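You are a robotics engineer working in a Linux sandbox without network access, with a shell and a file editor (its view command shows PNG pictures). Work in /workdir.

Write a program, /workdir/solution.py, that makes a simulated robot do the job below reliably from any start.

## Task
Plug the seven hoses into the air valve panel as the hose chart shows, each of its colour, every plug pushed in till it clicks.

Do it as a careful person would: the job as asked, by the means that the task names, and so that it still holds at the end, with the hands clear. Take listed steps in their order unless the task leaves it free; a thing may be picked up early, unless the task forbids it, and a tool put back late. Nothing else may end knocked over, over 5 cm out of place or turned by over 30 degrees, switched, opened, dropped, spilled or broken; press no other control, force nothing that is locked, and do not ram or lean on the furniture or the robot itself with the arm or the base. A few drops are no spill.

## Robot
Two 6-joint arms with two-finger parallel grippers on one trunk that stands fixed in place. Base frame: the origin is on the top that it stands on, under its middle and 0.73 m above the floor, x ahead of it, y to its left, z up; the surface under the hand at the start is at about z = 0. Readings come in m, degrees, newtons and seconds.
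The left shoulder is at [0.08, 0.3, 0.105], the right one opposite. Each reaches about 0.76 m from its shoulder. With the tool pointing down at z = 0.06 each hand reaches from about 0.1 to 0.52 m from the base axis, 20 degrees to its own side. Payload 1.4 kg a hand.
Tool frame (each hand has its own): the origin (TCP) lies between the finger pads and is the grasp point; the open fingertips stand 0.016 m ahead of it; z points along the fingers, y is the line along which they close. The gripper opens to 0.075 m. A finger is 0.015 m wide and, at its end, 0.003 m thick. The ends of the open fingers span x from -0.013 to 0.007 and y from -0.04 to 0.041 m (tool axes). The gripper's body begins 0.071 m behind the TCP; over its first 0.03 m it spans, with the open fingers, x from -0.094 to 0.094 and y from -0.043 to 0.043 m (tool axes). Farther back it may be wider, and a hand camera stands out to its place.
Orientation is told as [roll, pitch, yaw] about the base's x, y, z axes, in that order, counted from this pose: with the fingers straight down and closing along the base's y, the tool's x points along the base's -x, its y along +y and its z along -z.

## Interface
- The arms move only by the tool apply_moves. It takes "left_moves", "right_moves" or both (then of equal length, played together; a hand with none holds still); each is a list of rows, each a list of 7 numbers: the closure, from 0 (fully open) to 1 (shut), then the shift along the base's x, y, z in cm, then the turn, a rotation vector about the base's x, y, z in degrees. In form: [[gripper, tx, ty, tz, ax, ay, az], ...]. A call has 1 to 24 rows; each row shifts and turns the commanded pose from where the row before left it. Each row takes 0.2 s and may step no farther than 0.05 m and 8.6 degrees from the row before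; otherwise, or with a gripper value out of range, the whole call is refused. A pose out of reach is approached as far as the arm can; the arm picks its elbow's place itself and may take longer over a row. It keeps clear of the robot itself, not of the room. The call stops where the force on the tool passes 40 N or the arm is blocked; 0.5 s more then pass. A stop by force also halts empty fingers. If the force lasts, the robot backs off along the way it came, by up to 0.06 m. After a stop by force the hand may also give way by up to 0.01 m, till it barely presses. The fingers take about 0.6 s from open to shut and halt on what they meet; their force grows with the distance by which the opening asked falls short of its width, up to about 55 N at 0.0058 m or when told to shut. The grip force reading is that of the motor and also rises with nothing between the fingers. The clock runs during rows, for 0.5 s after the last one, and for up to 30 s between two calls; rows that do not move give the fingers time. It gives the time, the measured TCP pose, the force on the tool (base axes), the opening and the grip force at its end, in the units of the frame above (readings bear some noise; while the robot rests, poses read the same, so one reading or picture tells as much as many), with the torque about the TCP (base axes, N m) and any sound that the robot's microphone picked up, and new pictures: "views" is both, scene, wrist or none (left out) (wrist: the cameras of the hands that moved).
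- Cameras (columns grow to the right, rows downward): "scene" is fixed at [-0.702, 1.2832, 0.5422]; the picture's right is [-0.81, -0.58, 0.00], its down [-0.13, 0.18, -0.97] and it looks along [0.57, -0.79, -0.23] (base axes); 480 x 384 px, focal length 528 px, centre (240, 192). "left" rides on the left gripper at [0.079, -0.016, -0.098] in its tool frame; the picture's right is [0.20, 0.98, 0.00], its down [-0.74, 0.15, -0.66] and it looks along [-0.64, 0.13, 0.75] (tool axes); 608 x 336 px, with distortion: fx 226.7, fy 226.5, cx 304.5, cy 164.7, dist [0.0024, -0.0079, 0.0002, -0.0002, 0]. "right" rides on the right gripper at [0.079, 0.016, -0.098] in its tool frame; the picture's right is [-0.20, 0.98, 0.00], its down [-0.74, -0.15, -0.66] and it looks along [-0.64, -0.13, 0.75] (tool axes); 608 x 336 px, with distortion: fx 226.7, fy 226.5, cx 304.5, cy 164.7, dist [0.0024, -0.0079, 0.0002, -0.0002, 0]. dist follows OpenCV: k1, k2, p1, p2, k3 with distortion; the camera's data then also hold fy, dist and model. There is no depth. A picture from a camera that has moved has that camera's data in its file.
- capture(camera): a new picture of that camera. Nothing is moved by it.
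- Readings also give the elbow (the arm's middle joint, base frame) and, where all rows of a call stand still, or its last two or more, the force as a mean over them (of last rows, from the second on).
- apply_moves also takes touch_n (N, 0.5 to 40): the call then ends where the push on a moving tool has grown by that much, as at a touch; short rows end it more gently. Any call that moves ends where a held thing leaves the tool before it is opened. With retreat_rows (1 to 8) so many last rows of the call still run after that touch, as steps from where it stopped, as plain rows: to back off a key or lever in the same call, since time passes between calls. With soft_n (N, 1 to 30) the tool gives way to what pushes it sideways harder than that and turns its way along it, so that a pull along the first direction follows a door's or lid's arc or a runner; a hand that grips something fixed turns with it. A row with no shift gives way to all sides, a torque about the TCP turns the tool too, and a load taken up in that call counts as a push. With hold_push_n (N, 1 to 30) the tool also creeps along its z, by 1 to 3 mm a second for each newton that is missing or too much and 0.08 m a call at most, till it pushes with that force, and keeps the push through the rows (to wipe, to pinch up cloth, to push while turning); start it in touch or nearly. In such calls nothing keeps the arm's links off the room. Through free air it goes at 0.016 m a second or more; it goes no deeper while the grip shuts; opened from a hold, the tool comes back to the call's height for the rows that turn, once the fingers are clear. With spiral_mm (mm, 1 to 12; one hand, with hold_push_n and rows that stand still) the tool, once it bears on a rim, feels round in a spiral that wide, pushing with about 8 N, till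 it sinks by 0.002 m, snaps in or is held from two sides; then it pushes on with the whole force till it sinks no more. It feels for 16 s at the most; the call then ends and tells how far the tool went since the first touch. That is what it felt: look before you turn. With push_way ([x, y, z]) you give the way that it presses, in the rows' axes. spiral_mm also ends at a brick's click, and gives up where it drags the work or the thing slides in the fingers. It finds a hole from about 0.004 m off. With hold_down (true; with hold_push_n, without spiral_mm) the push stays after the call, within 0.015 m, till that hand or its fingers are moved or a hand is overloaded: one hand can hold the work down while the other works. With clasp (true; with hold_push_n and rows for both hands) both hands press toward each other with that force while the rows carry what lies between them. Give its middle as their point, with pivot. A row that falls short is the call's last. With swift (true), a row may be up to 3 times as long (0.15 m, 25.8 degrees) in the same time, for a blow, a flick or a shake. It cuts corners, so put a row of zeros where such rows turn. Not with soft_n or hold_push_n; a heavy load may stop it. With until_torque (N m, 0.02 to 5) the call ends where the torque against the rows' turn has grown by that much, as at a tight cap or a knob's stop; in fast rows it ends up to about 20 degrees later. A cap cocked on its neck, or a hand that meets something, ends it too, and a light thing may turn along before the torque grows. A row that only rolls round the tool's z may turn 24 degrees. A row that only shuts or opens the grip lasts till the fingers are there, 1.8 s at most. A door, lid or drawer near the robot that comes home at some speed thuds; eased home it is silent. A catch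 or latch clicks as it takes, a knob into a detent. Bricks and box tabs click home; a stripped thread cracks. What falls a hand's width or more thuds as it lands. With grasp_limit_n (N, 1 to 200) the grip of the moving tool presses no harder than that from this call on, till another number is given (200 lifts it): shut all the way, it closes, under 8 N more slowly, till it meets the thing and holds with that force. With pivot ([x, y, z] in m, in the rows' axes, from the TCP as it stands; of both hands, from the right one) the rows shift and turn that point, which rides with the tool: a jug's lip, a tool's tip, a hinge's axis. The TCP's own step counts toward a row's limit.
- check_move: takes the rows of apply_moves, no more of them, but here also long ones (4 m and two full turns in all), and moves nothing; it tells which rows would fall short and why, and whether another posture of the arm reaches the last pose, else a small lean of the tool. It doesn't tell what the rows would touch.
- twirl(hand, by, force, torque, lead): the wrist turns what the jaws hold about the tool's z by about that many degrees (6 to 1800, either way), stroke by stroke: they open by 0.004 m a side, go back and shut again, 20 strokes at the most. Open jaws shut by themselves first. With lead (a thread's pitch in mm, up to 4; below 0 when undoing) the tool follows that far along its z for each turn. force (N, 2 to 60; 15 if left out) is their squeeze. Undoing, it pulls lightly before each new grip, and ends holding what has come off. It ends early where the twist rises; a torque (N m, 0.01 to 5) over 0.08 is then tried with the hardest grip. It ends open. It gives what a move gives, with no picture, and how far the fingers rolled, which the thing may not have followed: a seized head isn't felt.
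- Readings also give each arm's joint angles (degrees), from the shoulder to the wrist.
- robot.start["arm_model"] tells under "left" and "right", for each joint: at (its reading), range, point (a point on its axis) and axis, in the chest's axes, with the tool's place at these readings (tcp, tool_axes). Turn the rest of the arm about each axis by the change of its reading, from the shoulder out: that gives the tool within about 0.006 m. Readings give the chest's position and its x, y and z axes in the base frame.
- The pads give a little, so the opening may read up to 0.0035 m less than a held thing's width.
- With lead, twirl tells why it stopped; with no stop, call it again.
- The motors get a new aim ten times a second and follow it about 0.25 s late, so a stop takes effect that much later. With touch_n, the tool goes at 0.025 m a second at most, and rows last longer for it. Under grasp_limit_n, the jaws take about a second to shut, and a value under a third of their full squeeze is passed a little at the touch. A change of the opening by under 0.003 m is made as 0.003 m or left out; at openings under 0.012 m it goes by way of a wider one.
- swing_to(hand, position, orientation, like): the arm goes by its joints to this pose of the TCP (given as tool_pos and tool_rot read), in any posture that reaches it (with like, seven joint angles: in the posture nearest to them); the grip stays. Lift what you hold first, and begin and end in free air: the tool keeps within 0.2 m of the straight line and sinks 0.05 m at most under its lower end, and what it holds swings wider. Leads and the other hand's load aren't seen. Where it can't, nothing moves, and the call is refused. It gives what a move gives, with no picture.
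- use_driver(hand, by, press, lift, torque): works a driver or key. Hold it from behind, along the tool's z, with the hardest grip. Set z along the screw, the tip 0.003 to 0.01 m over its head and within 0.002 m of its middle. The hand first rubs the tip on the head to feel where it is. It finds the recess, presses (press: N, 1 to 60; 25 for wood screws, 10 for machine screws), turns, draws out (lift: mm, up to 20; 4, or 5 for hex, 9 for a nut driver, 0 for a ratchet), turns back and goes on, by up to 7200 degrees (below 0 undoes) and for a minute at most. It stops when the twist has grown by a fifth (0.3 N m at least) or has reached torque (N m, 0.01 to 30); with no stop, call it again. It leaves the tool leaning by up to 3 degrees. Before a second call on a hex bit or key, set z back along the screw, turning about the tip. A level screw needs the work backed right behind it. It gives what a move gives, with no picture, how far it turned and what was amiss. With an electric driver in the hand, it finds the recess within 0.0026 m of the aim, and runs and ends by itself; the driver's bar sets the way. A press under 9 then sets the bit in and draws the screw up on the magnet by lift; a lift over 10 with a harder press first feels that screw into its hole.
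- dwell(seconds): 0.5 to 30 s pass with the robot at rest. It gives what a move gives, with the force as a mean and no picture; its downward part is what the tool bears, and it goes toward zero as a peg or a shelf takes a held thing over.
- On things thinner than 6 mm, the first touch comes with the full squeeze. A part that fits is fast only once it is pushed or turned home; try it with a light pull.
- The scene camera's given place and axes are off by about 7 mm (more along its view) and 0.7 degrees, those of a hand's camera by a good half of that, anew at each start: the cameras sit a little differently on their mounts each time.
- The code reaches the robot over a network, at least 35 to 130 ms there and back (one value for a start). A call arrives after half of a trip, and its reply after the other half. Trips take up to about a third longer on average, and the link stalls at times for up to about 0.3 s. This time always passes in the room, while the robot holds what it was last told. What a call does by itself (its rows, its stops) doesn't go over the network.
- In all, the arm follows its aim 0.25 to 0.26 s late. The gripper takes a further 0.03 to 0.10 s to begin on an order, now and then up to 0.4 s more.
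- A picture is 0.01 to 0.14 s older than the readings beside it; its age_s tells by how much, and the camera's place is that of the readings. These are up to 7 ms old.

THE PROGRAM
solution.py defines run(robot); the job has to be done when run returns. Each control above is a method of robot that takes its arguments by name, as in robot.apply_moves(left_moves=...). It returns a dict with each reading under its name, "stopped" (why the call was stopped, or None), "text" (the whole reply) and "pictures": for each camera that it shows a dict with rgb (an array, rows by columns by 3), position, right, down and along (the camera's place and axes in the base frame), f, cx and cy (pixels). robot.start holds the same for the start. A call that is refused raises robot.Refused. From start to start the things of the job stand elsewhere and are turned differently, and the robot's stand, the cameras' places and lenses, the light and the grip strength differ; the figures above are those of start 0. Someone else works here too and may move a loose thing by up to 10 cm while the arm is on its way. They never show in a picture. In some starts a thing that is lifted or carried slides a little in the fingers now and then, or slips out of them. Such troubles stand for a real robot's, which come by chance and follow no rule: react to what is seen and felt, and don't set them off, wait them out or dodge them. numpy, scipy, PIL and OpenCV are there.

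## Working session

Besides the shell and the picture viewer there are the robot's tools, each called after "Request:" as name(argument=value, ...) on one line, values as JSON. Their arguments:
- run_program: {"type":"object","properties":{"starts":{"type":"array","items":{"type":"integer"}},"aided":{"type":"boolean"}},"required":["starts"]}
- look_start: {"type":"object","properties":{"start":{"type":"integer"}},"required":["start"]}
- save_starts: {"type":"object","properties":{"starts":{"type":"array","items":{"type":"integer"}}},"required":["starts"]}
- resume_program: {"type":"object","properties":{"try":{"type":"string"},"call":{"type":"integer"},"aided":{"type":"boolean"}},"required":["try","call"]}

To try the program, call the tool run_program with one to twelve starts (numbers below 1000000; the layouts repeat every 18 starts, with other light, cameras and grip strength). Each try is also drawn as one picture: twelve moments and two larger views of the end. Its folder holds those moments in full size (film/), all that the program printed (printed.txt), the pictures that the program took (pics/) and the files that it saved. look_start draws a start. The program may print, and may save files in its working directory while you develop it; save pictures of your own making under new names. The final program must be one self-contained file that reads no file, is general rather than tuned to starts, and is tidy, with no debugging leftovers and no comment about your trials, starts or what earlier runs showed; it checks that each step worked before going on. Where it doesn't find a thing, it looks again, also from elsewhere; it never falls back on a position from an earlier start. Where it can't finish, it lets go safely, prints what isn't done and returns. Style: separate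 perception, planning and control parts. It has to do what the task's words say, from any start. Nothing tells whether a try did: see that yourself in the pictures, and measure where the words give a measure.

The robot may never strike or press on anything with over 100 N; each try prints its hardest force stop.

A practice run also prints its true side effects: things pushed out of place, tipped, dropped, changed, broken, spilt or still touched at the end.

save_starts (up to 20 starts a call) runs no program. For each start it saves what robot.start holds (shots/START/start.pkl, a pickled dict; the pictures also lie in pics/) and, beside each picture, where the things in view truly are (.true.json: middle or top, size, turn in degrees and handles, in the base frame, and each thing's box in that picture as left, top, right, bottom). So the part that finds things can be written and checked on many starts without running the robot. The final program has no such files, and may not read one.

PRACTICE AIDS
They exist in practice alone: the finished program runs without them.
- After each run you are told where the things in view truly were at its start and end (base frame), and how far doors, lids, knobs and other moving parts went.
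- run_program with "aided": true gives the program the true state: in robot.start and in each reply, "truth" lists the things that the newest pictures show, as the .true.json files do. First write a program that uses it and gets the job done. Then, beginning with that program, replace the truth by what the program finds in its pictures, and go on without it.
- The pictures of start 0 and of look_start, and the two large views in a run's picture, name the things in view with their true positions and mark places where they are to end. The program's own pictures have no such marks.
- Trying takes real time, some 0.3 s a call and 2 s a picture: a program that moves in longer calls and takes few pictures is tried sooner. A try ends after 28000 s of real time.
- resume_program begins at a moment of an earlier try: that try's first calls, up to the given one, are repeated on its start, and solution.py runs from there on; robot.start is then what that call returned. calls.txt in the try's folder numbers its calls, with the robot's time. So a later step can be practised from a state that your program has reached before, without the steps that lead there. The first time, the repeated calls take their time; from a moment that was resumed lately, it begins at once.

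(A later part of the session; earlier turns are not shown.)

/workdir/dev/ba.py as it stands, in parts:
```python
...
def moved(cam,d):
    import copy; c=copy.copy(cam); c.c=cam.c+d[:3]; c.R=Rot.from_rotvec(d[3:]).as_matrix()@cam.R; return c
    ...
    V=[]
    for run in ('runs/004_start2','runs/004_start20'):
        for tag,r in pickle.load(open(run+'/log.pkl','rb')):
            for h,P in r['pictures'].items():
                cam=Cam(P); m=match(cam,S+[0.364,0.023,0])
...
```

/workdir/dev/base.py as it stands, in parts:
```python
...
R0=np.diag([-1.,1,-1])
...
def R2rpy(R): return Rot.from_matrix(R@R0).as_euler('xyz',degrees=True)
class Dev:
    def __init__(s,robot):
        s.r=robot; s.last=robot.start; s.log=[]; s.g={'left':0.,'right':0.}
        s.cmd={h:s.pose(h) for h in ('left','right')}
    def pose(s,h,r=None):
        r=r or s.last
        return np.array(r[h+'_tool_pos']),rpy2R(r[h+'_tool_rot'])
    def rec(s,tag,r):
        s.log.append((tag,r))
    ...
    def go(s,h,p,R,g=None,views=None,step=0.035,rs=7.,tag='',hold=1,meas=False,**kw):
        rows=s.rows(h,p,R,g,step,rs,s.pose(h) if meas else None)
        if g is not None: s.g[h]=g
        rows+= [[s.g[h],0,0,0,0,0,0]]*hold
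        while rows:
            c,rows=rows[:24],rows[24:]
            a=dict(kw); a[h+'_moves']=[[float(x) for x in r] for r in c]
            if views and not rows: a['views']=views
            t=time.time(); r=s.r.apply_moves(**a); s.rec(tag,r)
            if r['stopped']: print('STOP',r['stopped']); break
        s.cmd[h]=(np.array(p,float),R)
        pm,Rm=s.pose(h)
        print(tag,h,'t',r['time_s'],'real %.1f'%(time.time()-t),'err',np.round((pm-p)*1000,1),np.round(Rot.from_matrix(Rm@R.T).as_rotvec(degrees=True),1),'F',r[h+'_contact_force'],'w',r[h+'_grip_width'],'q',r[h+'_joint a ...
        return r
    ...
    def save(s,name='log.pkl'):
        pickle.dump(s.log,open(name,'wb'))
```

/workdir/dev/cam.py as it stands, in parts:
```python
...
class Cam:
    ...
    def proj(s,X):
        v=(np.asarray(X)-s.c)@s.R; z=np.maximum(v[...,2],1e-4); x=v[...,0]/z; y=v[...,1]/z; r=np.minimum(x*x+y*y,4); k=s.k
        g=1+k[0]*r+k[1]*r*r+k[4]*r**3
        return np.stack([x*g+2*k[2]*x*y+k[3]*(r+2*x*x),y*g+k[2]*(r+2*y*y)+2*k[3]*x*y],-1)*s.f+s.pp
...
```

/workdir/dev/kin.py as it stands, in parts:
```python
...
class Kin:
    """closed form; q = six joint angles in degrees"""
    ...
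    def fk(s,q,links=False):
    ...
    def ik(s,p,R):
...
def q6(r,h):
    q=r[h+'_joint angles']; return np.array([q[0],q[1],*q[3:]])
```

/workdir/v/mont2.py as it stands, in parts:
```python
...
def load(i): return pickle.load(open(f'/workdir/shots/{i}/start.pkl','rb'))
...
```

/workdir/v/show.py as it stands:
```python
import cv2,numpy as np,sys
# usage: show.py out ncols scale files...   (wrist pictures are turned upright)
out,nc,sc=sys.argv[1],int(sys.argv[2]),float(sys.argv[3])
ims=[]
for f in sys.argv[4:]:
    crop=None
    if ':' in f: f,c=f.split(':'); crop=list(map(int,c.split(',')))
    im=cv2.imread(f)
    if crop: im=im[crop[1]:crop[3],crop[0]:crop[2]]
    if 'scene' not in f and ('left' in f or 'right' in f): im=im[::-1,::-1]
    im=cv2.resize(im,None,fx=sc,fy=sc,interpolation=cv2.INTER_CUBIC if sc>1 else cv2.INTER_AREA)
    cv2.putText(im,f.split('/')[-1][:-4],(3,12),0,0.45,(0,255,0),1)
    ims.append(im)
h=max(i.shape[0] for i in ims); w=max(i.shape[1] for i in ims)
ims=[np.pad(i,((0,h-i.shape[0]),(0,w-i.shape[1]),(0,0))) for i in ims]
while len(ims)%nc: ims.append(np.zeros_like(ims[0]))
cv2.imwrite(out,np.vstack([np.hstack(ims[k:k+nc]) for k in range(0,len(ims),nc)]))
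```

View /workdir/v/a.png

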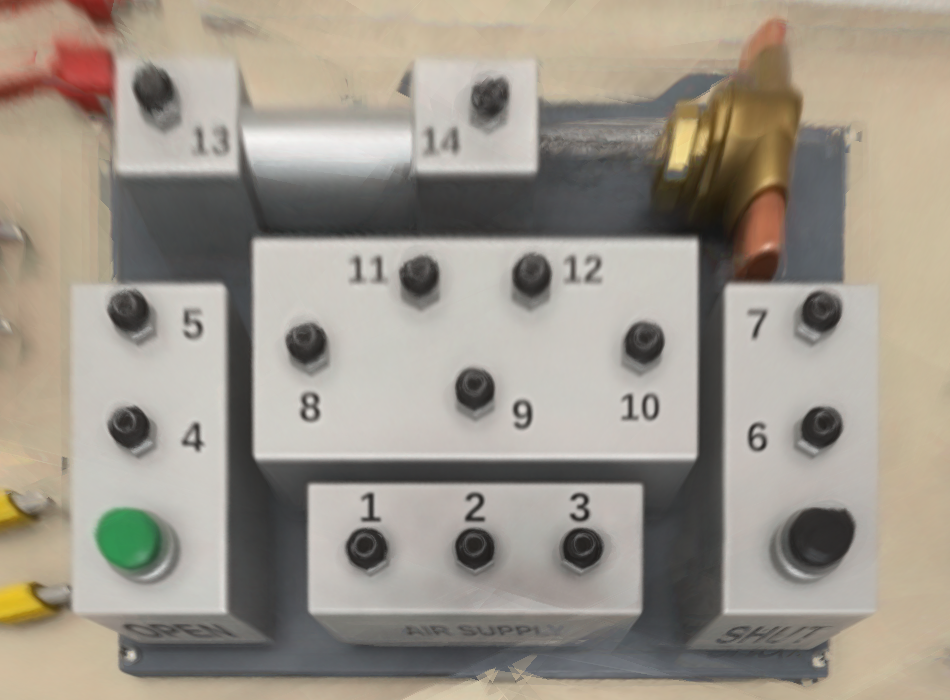

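```bash
cd /workdir; cat > dev/ba4.py <<'E'
import sys; sys.path.insert(0,'dev')
from ba import *
import copy
from scipy.ndimage import map_coordinates
cams=pickle.load(open('v/cams.pkl','rb'))
S1={1:(-82,42),2:(-82,0),3:(-82,-42),4:(-35,135),5:(10,135),6:(-35,-135),7:(10,-135),8:(-2,66),9:(-20,0),10:(-2,-66),11:(24,22),12:(24,-22),13:(95,125),14:(95,-5)}
SK=np.array([S1[i] for i in range(1,15)],float)
# params (mm), z=0 is the collar mid plane
B0=np.array([[-105,26,100,162],[-105,26,-162,-100],[-43.5,45,-89,89],[-105,-53,-67,67],[71,117,94,143],[71,117,-24.5,24.5]],float)
x0=np.r_[B0.ravel(),-3.3, -123,127,-170,170,-27,-33, 6.6,1.1, SK.ravel()]
def hidden(c,P,boxes):
    d=P-c; d=np.where(np.abs(d)<1e-9,1e-9,d); h=np.zeros(len(P),bool)
    for b in boxes:
        t0=(b[0::2]-c)/d; t1=(b[1::2]-c)/d
        lo=np.minimum(t0,t1).max(1); hi=np.maximum(t0,t1).min(1)
        h|=(lo<hi)&(lo<1)&(hi>0)
    return h
def samples(x,c):
    B=x[:24].reshape(6,4); zt=x[24]; pl=x[25:29]; pz=x[29:31]; r0,rho=x[31:33]; sk=x[33:].reshape(14,2)
    P=[];T=[];N=[];K=[]; c=c*1000
    def rect(b,b0,zs,sgn,kind):
        for ax,e,o in ((0,0,-1),(0,1,1),(1,2,-1),(1,3,1)):
            a0,a1=(b0[2:4] if ax==0 else b0[0:2])
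            t=np.arange(a0+5,a1-4,7.); p=np.zeros((len(t),3)); p[:,ax]=b[e]; p[:,1-ax]=t
            near=(c[ax]-b0[e])*o>0
            p[:,2]=zs[1] if near else zs[0]
            n=np.zeros(3); n[ax]=o; tt=np.zeros(3); tt[1-ax]=1
            P.append(p); T.append(np.tile(tt,(len(t),1))); N.append(np.tile(n*sgn,(len(t),1))); K.append(np.full(len(t),kind+0.5*near))
    for b,b0 in zip(B,B0): rect(b,b0,(zt,zt),-1,0)
    rect(pl,x0[25:29],pz,1,1)
    a=np.arange(12)*np.pi/6; rad=np.stack([np.cos(a),np.sin(a),0*a],1); tan=np.stack([-np.sin(a),np.cos(a),0*a],1)
    for s in sk:
        p=np.r_[s,0]+r0*rad; n=np.cross(tan,p-c); n/=np.linalg.norm(n,axis=1)[:,None]; n*=np.sign((n*rad).sum(1))[:,None]
        P.append(p+rho*n); T.append(tan); N.append(n); K.append(2+0.5*(n[:,2]<0))
    return np.vstack(P)/1000,np.vstack(T),np.vstack(N),np.concatenate(K)
def normals(cam,P,T,N):
    uv=cam.proj(P); t=cam.proj(P+1e-4*T)-uv; n=np.stack([-t[:,1],t[:,0]],1); n/=np.linalg.norm(n,axis=1)[:,None]+1e-12
    return uv,n*np.sign(((cam.proj(P+1e-4*N)-uv)*n).sum(1))[:,None]
def measure(g,uv,n,L):
    s=np.arange(-L-1,L+1.01,0.5); t=np.stack([-n[:,1],n[:,0]],1)
    pr=sum(map_coordinates(g,(uv[:,None]+s[:,None]*n[:,None]+o*t[:,None]).transpose(2,0,1)[::-1],order=1,mode='nearest') for o in (-0.7,0,0.7))/3
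    d=pr[:,2:]-pr[:,:-2]; i=d[:,1:-1].argmax(1)+1; r=np.arange(len(d)); a,b,c=d[r,i-1],d[r,i],d[r,i+1]
    return s[i+1]+0.5*0.5*(a-c)/np.minimum(a-2*b+c,-1e-6),b*(b>=a)*(b>=c)
x=x0.copy()
boxes=[np.r_[b+[.7,-.7,.7,-.7],-33,-4.5]/1000 for b in B0]+[np.array([78,110,20,100,-33,-4])/1000,np.array([45,140,-135,-20,-33,8])/1000]
for it in range(3):
    M=[]
    for c in cams:
        P,T,N,K=samples(x,c.c); uv,n=normals(c,P,T,N)
        g=cv2.GaussianBlur(c.rgb.astype(np.float32).mean(2),(0,0),0.5)
        ok=(uv[:,0]>4)&(uv[:,0]<603)&(uv[:,1]>4)&(uv[:,1]<331)&~hidden(c.c,P,boxes)&(((P-c.c)@c.R)[:,2]>0.03)
        ok&=~((uv[:,1]>112)&(uv[:,0]>110)&(uv[:,0]<500))
        off,st=measure(g,uv,n,3 if it==0 else 2); ok&=st>8
        M.append((ok,(uv+off[:,None]*n)[ok],n[ok],K[ok]))
    def r1(x,c,m,c0): return ((c.proj(samples(x,c0)[0][m[0]])-m[1])*m[2]).sum(1)
    H=np.eye(len(x))*1e-3; gq=np.zeros(len(x)); H[33:,33:]+=np.eye(28)*10; gq[33:]+=10*(x-x0)[33:]
    for j in (33+7,33+9,33+11,33+13): H[j,j]+=1e5; gq[j]+=1e5*(x-x0)[j]
    keep=[];allr=[]
    for c,m in zip(cams,M):
        r=r1(x,c,m,c.c); w=1/(1+(r/0.4)**2); allr.append(r)
        A=np.stack([(r1(x+1e-2*e,c,m,c.c)-r)/1e-2 for e in np.eye(len(x))],1)
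        Bc=np.stack([(r1(x,moved(c,1e-6*e),m,c.c)-r)/1e-6 for e in np.eye(6)],1)
        Hb=np.linalg.inv(Bc.T@(w[:,None]*Bc)); AB=A.T@(w[:,None]*Bc); gb=Bc.T@(w*r)
        H+=A.T@(w[:,None]*A)-AB@Hb@AB.T; gq+=A.T@(w*r)-AB@Hb@gb; keep.append((Hb,AB,gb))
    dx=-np.linalg.solve(H,gq); x+=dx
    cams=[moved(c,-Hb@(gb+AB.T@dx)) for c,(Hb,AB,gb) in zip(cams,keep)]
    allr=np.concatenate(allr); K=np.concatenate([m[3] for m in M])
    print({float(k):(int((K==k).sum()),round(float(np.median(allr[K==k])),2),round(float(np.median(np.abs(allr[K==k]))),2)) for k in np.unique(K)})
np.set_printoptions(suppress=True,precision=2)
print(x[:24].reshape(6,4),x[24:33],(x-x0)[33:])
pickle.dump(cams,open('v/cams2.pkl','wb'))
E
time python3 dev/ba4.py
```

```text
{0.0: (4827, -0.11, 0.27), 0.5: (4610, 0.49, 0.53), 1.0: (709, -0.55, 0.66), 1.5: (102, 2.28, 2.28), 2.0: (3637, -0.33, 0.35), 2.5: (3504, 0.41, 0.44)}
{0.0: (4480, 0.0, 0.08), 0.5: (4538, 0.08, 0.13), 1.0: (722, -0.11, 0.17), 1.5: (93, 0.74, 1.59), 2.0: (3601, -0.04, 0.11), 2.5: (3489, 0.11, 0.2)}
{0.0: (4473, 0.01, 0.08), 0.5: (4428, 0.02, 0.1), 1.0: (703, 0.0, 0.07), 1.5: (131, 0.08, 1.62), 2.0: (3599, 0.01, 0.1), 2.5: (3487, 0.05, 0.16)}
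[[-104.91   27.83  100.18  162.56]
 [-104.85   27.77 -161.97 -100.17]
 [ -42.93   45.83  -89.66   89.61]
 [-104.97  -52.34  -67.67   67.6 ]
 [  71.53  118.62   95.23  144.53]
 [  71.82  117.07  -24.5    24.45]] [  -4.72 -123.23  131.6  -174.73  174.81  -31.09  -30.16    6.62    1.07] [ 0.01 -0.12 -0.   -0.09  0.04  0.   -0.01  0.   -0.02  0.    0.03  0.
 -0.01 -0.   -0.04 -0.08 -0.02 -0.13 -0.01 -0.08 -0.03 -0.1  -0.04 -0.14
  0.01 -0.04  0.09 -0.05]
real	0m18.009s
user	0m22.574s
sys	0m0.223s
```

```bash
cd /workdir; cat > dev/err1.py <<'E'
import sys; sys.path.insert(0,'dev')
from ba import *
V=pickle.load(open('v/V.pkl','rb')); cams=pickle.load(open('v/cams2.pkl','rb'))
np.set_printoptions(suppress=True,precision=2,linewidth=150)
def joints(k,q):
    p,R,(S_,E,P,W)=k.fk(q,True); ax=[]
    for j in range(6):
        d=np.zeros(6); d[j]=0.01; ax.append(Rot.from_matrix(k.fk(q+d)[1]@R.T).as_rotvec(degrees=True)/0.01)
    pts=[k.base,S_,E,P,W,W]
    ms=[(1,1.3,(S_+E)/2),(2,1.0,(E+P)/2),(3,0.45,(P+W)/2),(4,0.4,W+0.01*R[:,2]),(5,0.6,W+0.08*R[:,2])]
    tau=[sum(np.cross(c-pts[j],[0,0,-9.81*m])@ax[j] for l,m,c in ms if l>=j) for j in range(6)]
    return p,R,np.array(ax),np.array(pts),np.array(tau)
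prev={}
for run in ('runs/004_start2','runs/004_start20'):
    last={'left':np.zeros(6),'right':np.zeros(6)}; dr={h:np.zeros(6) for h in last}
    for tag,r in pickle.load(open(run+'/log.pkl','rb')):
        for h in last:
            q=q6(r,h); dq=q-last[h]; dr[h]=np.clip(dr[h]+dq/0.5,-1,1); last[h]=q; prev[run,r['time_s'],h]=dr[h].copy()
D=[]
for v,c in zip(V,cams):
    run,tag,h,r,cam,m=v; p,R,ax,pts,tau=joints(Kin(h),q6(r,h))
    A=np.vstack([np.cross(ax,cam.c-pts).T,ax.T]) # twist at camera per rad
    Mo=np.block([[R,np.zeros((3,3))],[np.zeros((3,3)),R]])
    D.append((['runs/004_start2','runs/004_start20'].index(run)*2+(h=='right'),cam,c,A,Mo,tau,prev[run,r['time_s'],h]))
def fit(use):
    def res(x,pr=True):
        Rp=Rot.from_rotvec([0,0,x[3]]).as_matrix(); out=[]
        for g,cam,c,A,Mo,tau,dr in D:
            e=np.r_[Rp@c.c+x[:3]-cam.c,Rot.from_matrix(Rp@c.R@cam.R.T).as_rotvec()]
            y=x[4+12*g:16+12*g]; z=x[52+12*(g%2):64+12*(g%2)]
            e=e-A@(y[:6]+use[0]*z[:6]*tau+use[1]*z[6:]*dr)-Mo@y[6:]
            out.append(e/[.001,.001,.001,.003,.003,.003])
        if not pr: return np.array(out)
        return np.r_[np.concatenate(out),x[4:52]/np.tile([.03]*6+[.003]*3+[.006]*3,4),x[52:]/0.03]
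    x=np.zeros(76); x[:3]=0.364,0.023,0.035
    o=least_squares(res,x,loss='soft_l1'); x=o.x; r=res(x,False)
    print(use,'panel',x[:3]*1000,np.degrees(x[3]),'rms',np.sqrt((r**2).mean(0))*[1,1,1,.17,.17,.17])
    for g in range(4): y=x[4+12*g:16+12*g]; print('  ',g,np.degrees(y[:6]),y[6:9]*1000,np.degrees(y[9:]))
    print(np.degrees(x[52:]).reshape(4,6))
for u in ((0,0),(1,0),(1,1)): fit(u)
print(np.array([d[5] for d in D]).min(0),np.array([d[5] for d in D]).max(0))
E
time python3 dev/err1.py
```

```text
(0, 0) panel [373.37  20.23  38.21] -0.4219577990728361 rms [0.73 0.53 0.92 0.14 0.08 0.15]
   0 [ 0.26  0.26 -0.36 -1.31  1.85  0.94] [ 3.31 -6.29  0.97] [0.18 0.03 0.03]
   1 [-0.29  0.5   0.11 -1.11  0.4   0.79] [-2.77 -1.15  0.32] [0.24 0.01 0.05]
   2 [ 0.28  0.21 -0.17 -1.44  2.    1.33] [-2.32  2.13  2.95] [ 0.62 -0.32 -0.09]
   3 [-0.26  0.36  0.21 -1.2   0.42  0.65] [-3.39  2.93  1.31] [-0.02 -0.19 -0.04]
[[0. 0. 0. 0. 0. 0.]
 [0. 0. 0. 0. 0. 0.]
 [0. 0. 0. 0. 0. 0.]
 [0. 0. 0. 0. 0. 0.]]
(1, 0) panel [372.02  20.16  37.18] -0.35520287522696486 rms [0.77 0.48 0.84 0.12 0.06 0.14]
   0 [ 0.5  -0.25 -0.6  -1.53  1.89  1.21] [ 3.24 -6.09  1.91] [ 0.05 -0.06  0.03]
   1 [-0.16 -0.85 -1.18 -1.12  0.45  0.87] [-2.32 -1.15  0.69] [ 0.22 -0.07  0.05]
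   2 [ 0.53 -0.3  -0.42 -1.65  2.04  1.61] [-2.39  2.34  3.98] [ 0.49 -0.41 -0.1 ]
   3 [-0.2  -1.07 -0.74 -1.5   0.41  0.67] [-3.41  3.38  0.69] [-0.03 -0.31 -0.05]
[[ 0.    0.06  0.09  0.43  0.57  0.  ]
 [ 0.    0.    0.   -0.    0.    0.  ]
 [ 0.    0.18  0.29 -0.05  0.33  0.  ]
 [ 0.    0.    0.    0.    0.    0.  ]]
(1, 1) panel [372.08  20.27  38.45] -0.3865886912502714 rms [0.66 0.42 0.61 0.07 0.06 0.12]
   0 [ 0.45 -0.17 -0.6  -1.49  1.89  1.17] [ 3.02 -6.01  0.82] [ 0.08 -0.09  0.03]
   1 [-0.11 -2.56 -1.96 -0.94  0.42  0.88] [-1.97 -1.19  0.86] [ 0.19 -0.13  0.06]
   2 [ 0.47 -0.23 -0.43 -1.58  2.05  1.56] [-2.6   2.36  2.96] [ 0.53 -0.44 -0.1 ]
   3 [-0.16 -2.79 -1.42 -1.41  0.36  0.68] [-3.3   3.35  0.43] [-0.05 -0.39 -0.05]
[[-0.    0.05  0.08  0.42  0.44  0.  ]
 [-0.12 -0.04 -0.04  0.02 -0.09 -0.06]
 [ 0.    0.41  0.35  0.51  0.05 -0.  ]
 [-0.1  -0.2   0.17  0.11 -0.13 -0.04]]
[-0.    1.66  4.88  0.1  -0.32 -0.  ] [0.   8.08 5.61 0.86 0.23 0.  ]
real	0m15.546s
user	0m20.373s
sys	0m0.203s
```

```bash
cd /workdir; cat > v/t.py <<'E'
import sys; sys.path.insert(0,'dev')
from ba import *
L=pickle.load(open('runs/004_start2/log.pkl','rb'))
out=[]
for h in ('left','right'):
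    st=np.array([r['pictures'][h]['rgb'] for t,r in L if h in r['pictures']]).astype(np.float32)
    m=np.percentile(st,85,axis=0)
    m=(np.clip(m/160,0,1)**0.7*255).astype(np.uint8)[100:,90:520]
    m=cv2.resize(m,None,fx=3,fy=3,interpolation=cv2.INTER_CUBIC)
    for x in range(100,520,20): cv2.putText(m,'|%d'%x,((x-90)*3,10),0,0.35,(255,0,0),1)
    for y in range(120,336,20): cv2.putText(m,'_%d'%y,(0,(y-100)*3),0,0.35,(255,0,0),1)
    out.append(m)
cv2.imwrite('v/a.png',np.vstack(out)[...,::-1])
E
python3 v/t.py
```

```text
(no output)
```

View /workdir/v/a.png

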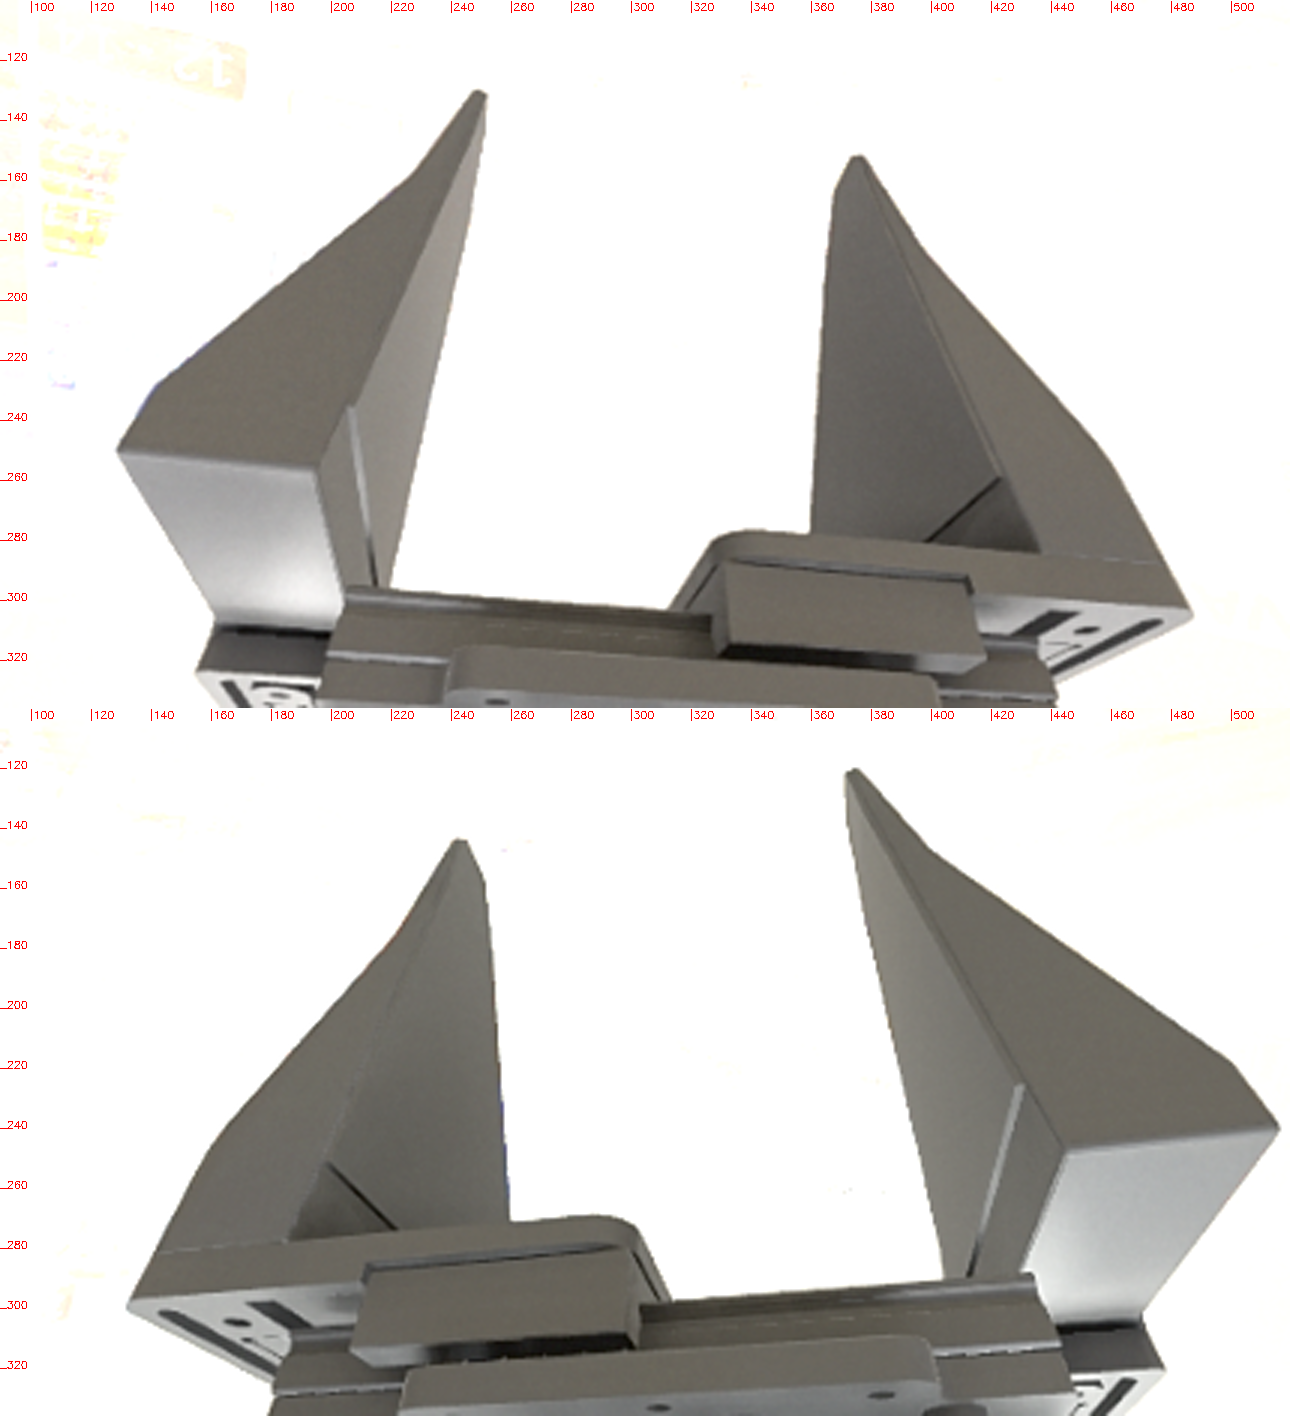

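```bash
cd /workdir; sed -i "s/^class Dev:/_f=[]\ndef log(*a):\n    with open('dev.txt','a') as f: print(*a,file=f)\nclass Dev:/; s/        print(tag,h,/        log(tag,h,/; s/print('STOP'/log('STOP'/" dev/base.py
cat > dev/e3.py <<'E'
def lean(h_deg,tilt):
    "fingers point towards heading h, tilted from straight down; camera on the low side"
    return Rot.from_euler('yz',[-tilt,h_deg],degrees=True).as_matrix()@R0
def run(robot):
    d=Dev(robot)
    for h,s in (('left',1),('right',-1)):
        d.go(h,[0.28,s*0.56,0.1],lean(s*50,0),tag='o0',views='wrist')
        for g in (0.3,0.6,0.83,1.0):
            d.go(h,*d.cmd[h],g=g,hold=4,tag='o',views='wrist')
    h='left'
    for t in (0,-30,-40,-45,-50,-55,30,40,50,55):
        # negative: body on the low side (camera high), leaning sideways
        R=lean(50,0) if t==0 else (lean(-40,t) if t<0 else lean(50,t))
        if t==30: d.go(h,[0.28,0.56,0.1],lean(0,0),tag='mid')
        p=np.array([0.28,0.56,0.05])
        log('margin',t,Kin(h).ik(p,R))
        d.go(h,p,R,g=0.6,tag='above')
        r=d.go(h,p-[0,0,0.06],R,tag='touch%d'%t,touch_n=4,step=0.005,hold=0,views='wrist')
        log(r['left_tool_pos'],r['left_tool_rot'],r['left_moment'],r['stopped'])
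        if t==0: log(r['text'])
        d.go(h,p,R,tag='up',meas=True)
    d.go(h,[0.35,0.3,0.14],lean(0,0),tag='mid')
    d.go(h,[0.3,0.06,0.12],lean(0,0),g=0.6,tag='show')
    d.go('right',[0.35,-0.2,0.14],lean(0,0))
    d.go('right',[0.33,-0.07,0.14],lean(90,55),views='wrist',tag='side')
    d.save()
E
cat dev/base.py dev/kin.py dev/e3.py > solution.py
```

```text
(no output)
```

Request:
run_program(starts=[2])

```text
start 2: the program ran to its end; ended at 84 s after 45 calls; force stops 0; side effects: none; picture: runs/005_start2/film.png
truly, at the start (base frame, m): blue air hose middle [0.168, 0.238, 0.003]; blue hose plug middle [0.15, 0.158, 0.006], turned 160.0 degrees; blue hose plug middle [0.195, 0.161, 0.006], turned 164.0 degrees; blue air hose middle [0.213, -0.31, 0.003]; blue hose plug middle [0.209, -0.228, 0.006], turned 150.0 degrees; blue hose plug middle [0.253, -0.239, 0.006], turned 138.0 degrees; blue air hose middle [0.33, -0.332, 0.003]; blue hose plug middle [0.309, -0.253, 0.006], turned 162.0 degrees; blue hose plug middle [0.354, -0.254, 0.006], turned 150.0 degrees; yellow air hose middle [0.277, 0.346, 0.003]; yellow hose plug middle [0.281, 0.24, 0.006], turned 162.0 degrees; yellow hose plug middle [0.324, 0.251, 0.006], turned 170.0 degrees; yellow air hose middle [0.393, -0.353, 0.003]; yellow hose plug middle [0.399, -0.247, 0.006], turned 136.0 degrees; yellow hose plug middle [0.442, -0.259, 0.006], turned 138.0 degrees; red air hose middle [0.456, 0.354, 0.003]
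truly, at the end (base frame, m): blue air hose middle [0.168, 0.238, 0.003]; blue hose plug middle [0.15, 0.158, 0.006], turned 160.0 degrees; blue hose plug middle [0.195, 0.161, 0.006], turned 164.0 degrees; blue air hose middle [0.213, -0.31, 0.003]; blue hose plug middle [0.209, -0.228, 0.006], turned 150.0 degrees; blue hose plug middle [0.253, -0.239, 0.006], turned 138.0 degrees; blue hose plug middle [0.309, -0.253, 0.006], turned 162.0 degrees; blue hose plug middle [0.354, -0.254, 0.006], turned 150.0 degrees; yellow air hose middle [0.277, 0.346, 0.003]; yellow hose plug middle [0.281, 0.24, 0.006], turned 162.0 degrees; yellow hose plug middle [0.324, 0.251, 0.006], turned 170.0 degrees; yellow air hose middle [0.393, -0.353, 0.003]; red air hose middle [0.456, 0.354, 0.003]; red hose plug middle [0.422, 0.269, 0.006], turned 147.0 degrees; red hose plug middle [0.466, 0.263, 0.006], turned 151.0 degrees; red air hose middle [0.566, 0.288, 0.003]
```

```bash
cd /workdir; grep -A1 -E "^touch" runs/005_start2/dev.txt | grep -v "^--" | cut -c1-190; grep -m1 -A14 "^time_s\|^stopped" runs/005_start2/dev.txt | tail -8;  P=runs/005_start2/pics; python3 v/show.py v/a.png 1 2 $(ls $P/*_right.png | tail -1)
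```

```text
touch0 left t 23.7 real 3.9 err [-0.6  1.8 28.1] [ 0.6 -0.4  0.1] F [-1.2, -0.3, 1.5] w 0.0301 q [-50.0, 27.9, 0.0, 94.3, 57.1, 90.1, 0.1]
[0.2794, 0.5618, 0.0181] [0.1, -0.7, 50.1] [-0.03, -0.06, -0.01] stopped in row 12 (left hand): the force on the tool changed by as much as was asked; the commanded pose now lies on the row'
touch-30 left t 31.0 real 4.8 err [-0.2 -1.1 27.8] [0.8 0.4 0.2] F [-1.3, 0.1, 1.4] w 0.0301 q [-29.8, 30.8, 0.0, 101.7, 59.0, 118.8, -66.6]
[0.2798, 0.5589, 0.0178] [0.4, 30.8, -39.6] [0.02, -0.01, 0.0] stopped in row 11 (left hand): the force on the tool changed by as much as was asked; the commanded pose now lies on the row's 
touch-40 left t 35.8 real 4.9 err [ 1.5 -0.3 29.2] [-1.1 -0.4 -0.1] F [0.0, 0.2, 1.2] w 0.0301 q [-27.5, 35.9, 0.0, 98.2, 63.5, 125.4, -62.2]
[0.2815, 0.5597, 0.0192] [-0.8, 39.0, -40.6] [-0.19, -0.17, 0.03] stopped in row 10 (left hand): the force on the tool changed by as much as was asked; the commanded pose now lies on the row
touch-45 left t 39.9 real 3.4 err [-0.7 -0.6 40.5] [-0.1 -0.2  0.2] F [-1.5, -0.1, 1.4] w 0.0301 q [-26.3, 37.9, 0.0, 96.2, 68.0, 130.1, -57.9]
[0.2793, 0.5594, 0.0305] [0.0, 44.8, -39.8] [-0.21, -0.15, 0.03] stopped in row 8 (left hand): the force on the tool changed by as much as was asked; the commanded pose now lies on the row's
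touch-50 left t 43.7 real 4.0 err [-3.9 -0.9 50.9] [-0.1  0.9  0.1] F [0.5, -0.7, 0.7] w 0.0301 q [-25.4, 40.1, 0.0, 94.4, 73.0, 134.3, -54.2]
[0.2761, 0.5591, 0.0409] [-1.1, 50.6, -40.7] [-0.06, -0.07, 0.0] stopped in row 6 (left hand): the force on the tool changed by as much as was asked; the commanded pose now lies on the row's
touch-55 left t 47.1 real 2.8 err [-2.4 -0.3 57.7] [-0.7 -0.3  0.2] F [-0.1, -0.4, 0.4] w 0.0301 q [-24.7, 42.1, 0.0, 92.3, 76.7, 137.1, -50.8]
[0.2776, 0.5597, 0.0477] [-0.5, 54.3, -40.2] [-0.07, -0.05, 0.05] stopped in row 5 (left hand): the force on the tool changed by as much as was asked; the commanded pose now lies on the row'
touch30 left t 56.1 real 5.1 err [ 1.8 -2.3 25.3] [ 0.2 -0.6 -1. ] F [-0.5, -1.2, 4.2] w 0.0299 q [-49.5, 3.6, 0.0, 129.6, 16.4, 89.4, -0.3]
[0.2818, 0.5577, 0.0153] [-0.4, -30.5, 49.2] [0.05, 0.05, 0.04] stopped in row 11 (left hand): the force on the tool changed by as much as was asked; the commanded pose now lies on the row's
touch40 left t 61.0 real 4.1 err [-0.4  0.3 24. ] [-0.3  0.1  0.2] F [-2.3, -2.0, 4.2] w 0.0299 q [-49.9, -1.7, 0.0, 139.7, 2.3, 90.1, 0.3]
[0.2796, 0.5603, 0.014] [-0.2, -39.7, 50.3] [0.09, 0.0, 0.05] stopped in row 11 (left hand): the force on the tool changed by as much as was asked; the commanded pose now lies on the row's l
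touch50 left t 66.1 real 4.5 err [ 0.4  2.3 22.1] [ 0.7 -0.4  0.3] F [0.4, 0.9, -0.4] w 0.0301 q [-49.8, -4.8, 0.0, 151.0, -16.9, 90.4, 0.2]
[0.2804, 0.5623, 0.0121] [0.2, -50.8, 50.1] [0.0, 0.03, -0.02] stopped in row 11 (left hand): the force on the tool changed by as much as was asked; the commanded pose now lies on the row's 
touch55 left t 70.8 real 3.8 err [-2.2 -0.5 27.2] [-0.9  0.8  0.3] F [-0.7, -0.8, 5.2] w 0.0301 q [-49.8, -7.3, 0.0, 154.1, -20.6, 90.4, 0.2]
[0.2778, 0.5595, 0.0172] [0.1, -53.8, 50.2] [-0.89, 0.63, -0.04] stopped in row 10 (left hand): the force on the tool changed by as much as was asked; the commanded pose now lies on the row'
left_joint angles: [-50.0, 27.9, 0.0, 94.3, 57.1, 90.1, 0.1]
left_elbow: [0.152, 0.41, 0.3381]
right_tool_pos: [0.2781, -0.5562, 0.1023]
right_tool_rot: [-0.4, 0.2, -50.2]
right_contact_force: [1.5, 0.5, 0.0]
right_moment: [0.01, -0.01, -0.04]
right_grip_width: 0.0
right_grasp_force: 43.1
```

View /workdir/v/a.png

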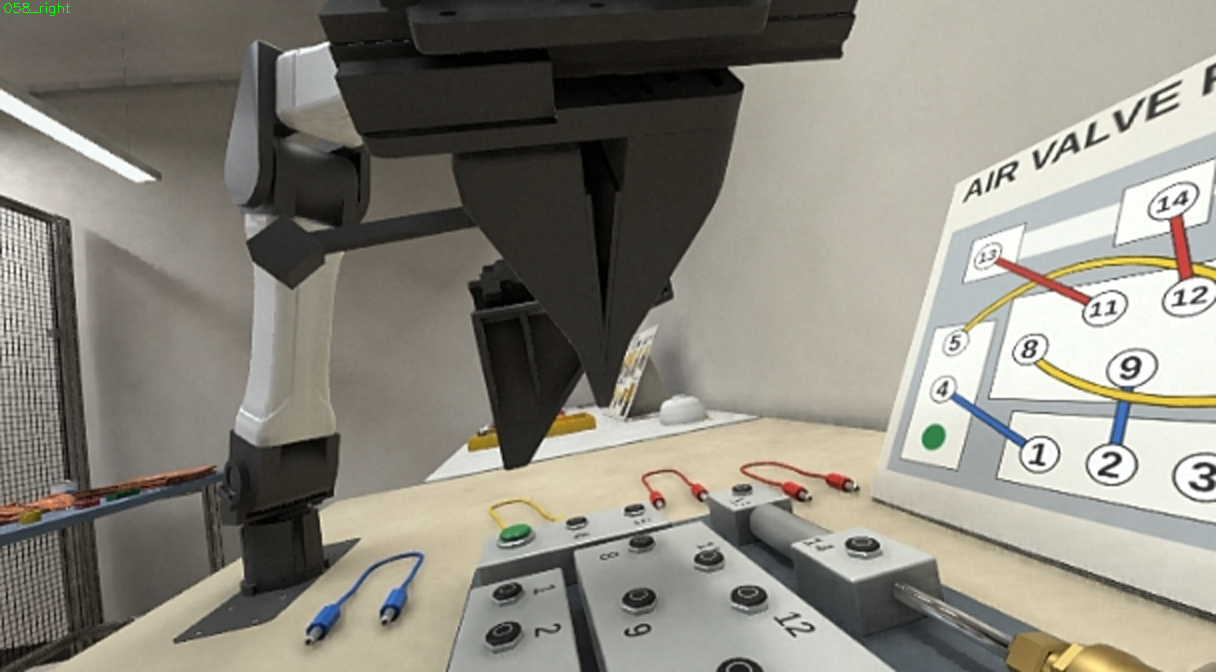

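```bash
cd /workdir; cat > dev/fing.py <<'E'
import sys; sys.path.insert(0,'dev')
from ba import *
import copy
from scipy.ndimage import map_coordinates
np.set_printoptions(suppress=True,precision=1,linewidth=150)
def toolcam(r,h):
    "camera in the tool frame, right hand mirrored onto the left"
    c=Cam(r['pictures'][h]); c.c=np.array([0.079,-0.0168,-0.0977]); u,_,vt=np.linalg.svd(np.array([[0.2025,0.979,0],[-0.738,0.1525,-0.657],[-0.6435,0.133,0.7537]]).T); c.R=u@vt
    if h=='right': c.rgb=c.rgb[:,::-1]; c.pp=np.array([607-c.pp[0],c.pp[1]]); c.k=c.k*[1,1,1,-1,1]
    c.g=cv2.GaussianBlur(np.log(c.rgb.astype(np.float32).mean(2)+150)*250,(0,0),0.5); return c
G=[]
L=pickle.load(open('runs/005_start2/log.pkl','rb'))
for h in ('left','right'):
    s=pickle.load(open('shots/2/start.pkl','rb'))
    G.append([(toolcam(r,h),r[h+'_grip_width']) for t,r in L if t in('o0','o') and h in r['pictures']]+[(toolcam(s,h),0.075)])
for i in range(18):
    if i==2: continue
    s=pickle.load(open(f'shots/{i}/start.pkl','rb'))
    for h in ('left','right'): G.append([(toolcam(s,h),s[h+'_grip_width'])])
c0=moved(G[0][0][0],np.array([0.002,-0.003,0.001,0,0,0]))
def bp(uv,ax,val): r=c0.ray(uv); return c0.c+r*(val-c0.c[ax])/r[ax]
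A=[bp((219,296),1,-.0375),bp((251,143),1,-.0375),bp((252,132),0,.005),bp((248,130),0,.005),bp((228,159),0,.007),bp((142,229),0,.012),bp((129,250),0,.015),bp((162,308),0,-.01)]
B=[bp((360,278),1,.0375),bp((368,165),1,.0375),bp((374,152),0,.005),bp((378,152),0,.005),bp((398,185),0,.007),bp((459,254),0,.012),bp((487,306),0,.012)]
X0=np.array(A+B); sg=np.array([-1]*8+[1]*7); X0[:,1]-=sg*0.0375
E_=[(i,i+1) for i in range(7)]+[(i,i+1) for i in range(8,14)]
def samp(X,w):
    Y=X+np.outer(sg,[0,w/2,0]); P=[];T=[];I=[]
    for k,(a,b) in enumerate(E_):
        n=1 if k in(2,9) else 3 if k in(1,8) else 10
        t=(np.arange(n)+1)/(n+1); P.append(Y[a]+t[:,None]*(Y[b]-Y[a])); T.append(np.tile((Y[b]-Y[a])*sg[a],(n,1))); I+=[k]*n
    return np.vstack(P),np.vstack(T),np.array(I)
def nrm(c,P,T):
    uv=c.proj(P); t=c.proj(P+1e-3*T)-uv; n=np.stack([t[:,1],-t[:,0]],1); return uv,n/np.linalg.norm(n,axis=1)[:,None]
def measure(g,uv,n,L):
    s=np.arange(-L-1,L+1.01,0.5); t=np.stack([-n[:,1],n[:,0]],1)
    pr=sum(map_coordinates(g,(uv[:,None]+s[:,None]*n[:,None]+o*t[:,None]).transpose(2,0,1)[::-1],order=1,mode='nearest') for o in (-0.7,0,0.7))/3
    d=pr[:,2:]-pr[:,:-2]; i=d[:,1:-1].argmax(1)+1; r=np.arange(len(d)); a,b,c=d[r,i-1],d[r,i],d[r,i+1]
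    return s[i+1]+0.5*0.5*(a-c)/np.minimum(a-2*b+c,-1e-6),b*(b>=a)*(b>=c)
X=X0.copy(); D=np.zeros((len(G),6)); D[0,:3]=0.002,-0.003,0.001
pw=1/np.array([.0025]*3+[.005]*3)**2*0.3**2
for it,Lw in enumerate((20,14,8,5,5,3,3,3,2,2,2)):
    H=np.eye(45)*(0.3/0.008)**2; gq=H@(X-X0).ravel(); keep=[]; allr=[]
    for j in (0,1,8,9): H[3*j+1,3*j+1]+=1e6; gq[3*j+1]+=1e6*X[j,1]
    for g,d in zip(G,D):
        ms=[]
        for c,w in (g if it>2 else [x for x in g if x[1]>0.07]):
            P,T,I=samp(X,w); uv,n=nrm(moved(c,d),P,T); off,st=measure(c.g,uv,n,Lw); ok=st>6
            if w<0.06: ok&=~np.isin(I,(0,1) if w>0.02 else (0,1,2,7,8,9))
            if w<0.06: ok&=~((I==6)|((I==7)&(uv[:,1]>230)))
            ms.append((c,w,ok,(uv+off[:,None]*n)[ok],n[ok]))
        f=lambda X,d:np.concatenate([((moved(c,d).proj(samp(X,w)[0][ok])-u)*n).sum(1) for c,w,ok,u,n in ms])
        r=f(X,d); wt=1/(1+(r/max(0.3,Lw*Lw/40))**2); allr.append(r)
        Aj=np.stack([(f(X+1e-6*e.reshape(15,3),d)-r)/1e-6 for e in np.eye(45)],1)*(it>2); Bc=np.stack([(f(X,d+1e-6*e)-r)/1e-6 for e in np.eye(6)],1)
        Hb=np.linalg.inv(Bc.T@(wt[:,None]*Bc)+np.diag(pw)); AB=Aj.T@(wt[:,None]*Bc); gb=Bc.T@(wt*r)+pw*d
        H+=Aj.T@(wt[:,None]*Aj)-AB@Hb@AB.T; gq+=Aj.T@(wt*r)-AB@Hb@gb; keep.append((Hb,AB,gb))
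    dx=-np.linalg.solve(H,gq)*(it>2); X+=dx.reshape(15,3)
    D+=np.array([-Hb@(gb+AB.T@dx) for Hb,AB,gb in keep])
    print(it,np.round(np.median(np.abs(np.concatenate(allr))),2),end='; ')
print(); print(X*1000); s=np.array([1000]*3+[57.3]*3); print(D[:2]*s); print('mean',D[0::2].mean(0)*s,D[1::2].mean(0)*s,'sd',D.std(0)*s); print(np.round([np.median(np.abs(r)) for r in allr],2).tolist())
pickle.dump((X,D),open('v/fing.pkl','wb'))
E
time python3 dev/fing.py
```

```text
0 5.32; 1 0.65; 2 0.45; 3 0.41; 4 0.19; 5 0.11; 6 0.09; 7 0.08; 8 0.08; 9 0.07; 10 0.07; 
[[-46.9  -1.2 -42.3]
 [-11.2  -0.1  13.7]
 [  6.8   0.3  16.2]
 [  7.   -2.6  14.2]
 [  7.2  -7.2 -12.1]
 [  9.1 -23.7 -55.3]
 [  9.2 -23.7 -63. ]
 [-10.4 -23.3 -63.4]
 [-44.6   0.6 -37.3]
 [ -5.5   0.3  14.7]
 [  7.2   0.3  14.8]
 [  7.2   3.   14.5]
 [  7.2   7.8 -11.9]
 [  7.9  22.7 -49.5]
 [  8.2  22.5 -71.7]]
[[ 4.  -4.7 -0.   0.1  0.   0.1]
 [-0.7  2.7  0.5 -0.1 -0.1 -0.1]]
mean [ 0.8 -0.1 -1.3 -0.1 -0.  -0.1] [-0.8  1.5  1.1  0.1  0.   0. ] sd [2.5 2.3 3.2 0.3 0.3 0.2]
[0.12, 0.12, 0.05, 0.08, 0.05, 0.07, 0.05, 0.07, 0.05, 0.08, 0.07, 0.05, 0.05, 0.06, 0.1, 0.06, 0.04, 0.92, 0.04, 0.08, 0.07, 0.07, 0.07, 0.06, 0.06, 0.29, 0.06, 0.07, 0.05, 0.04, 0.36, 0.05, 0.05, 0.09, 0.06, 0.04]
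real	0m7.159s
user	0m6.551s
sys	0m0.275s
```

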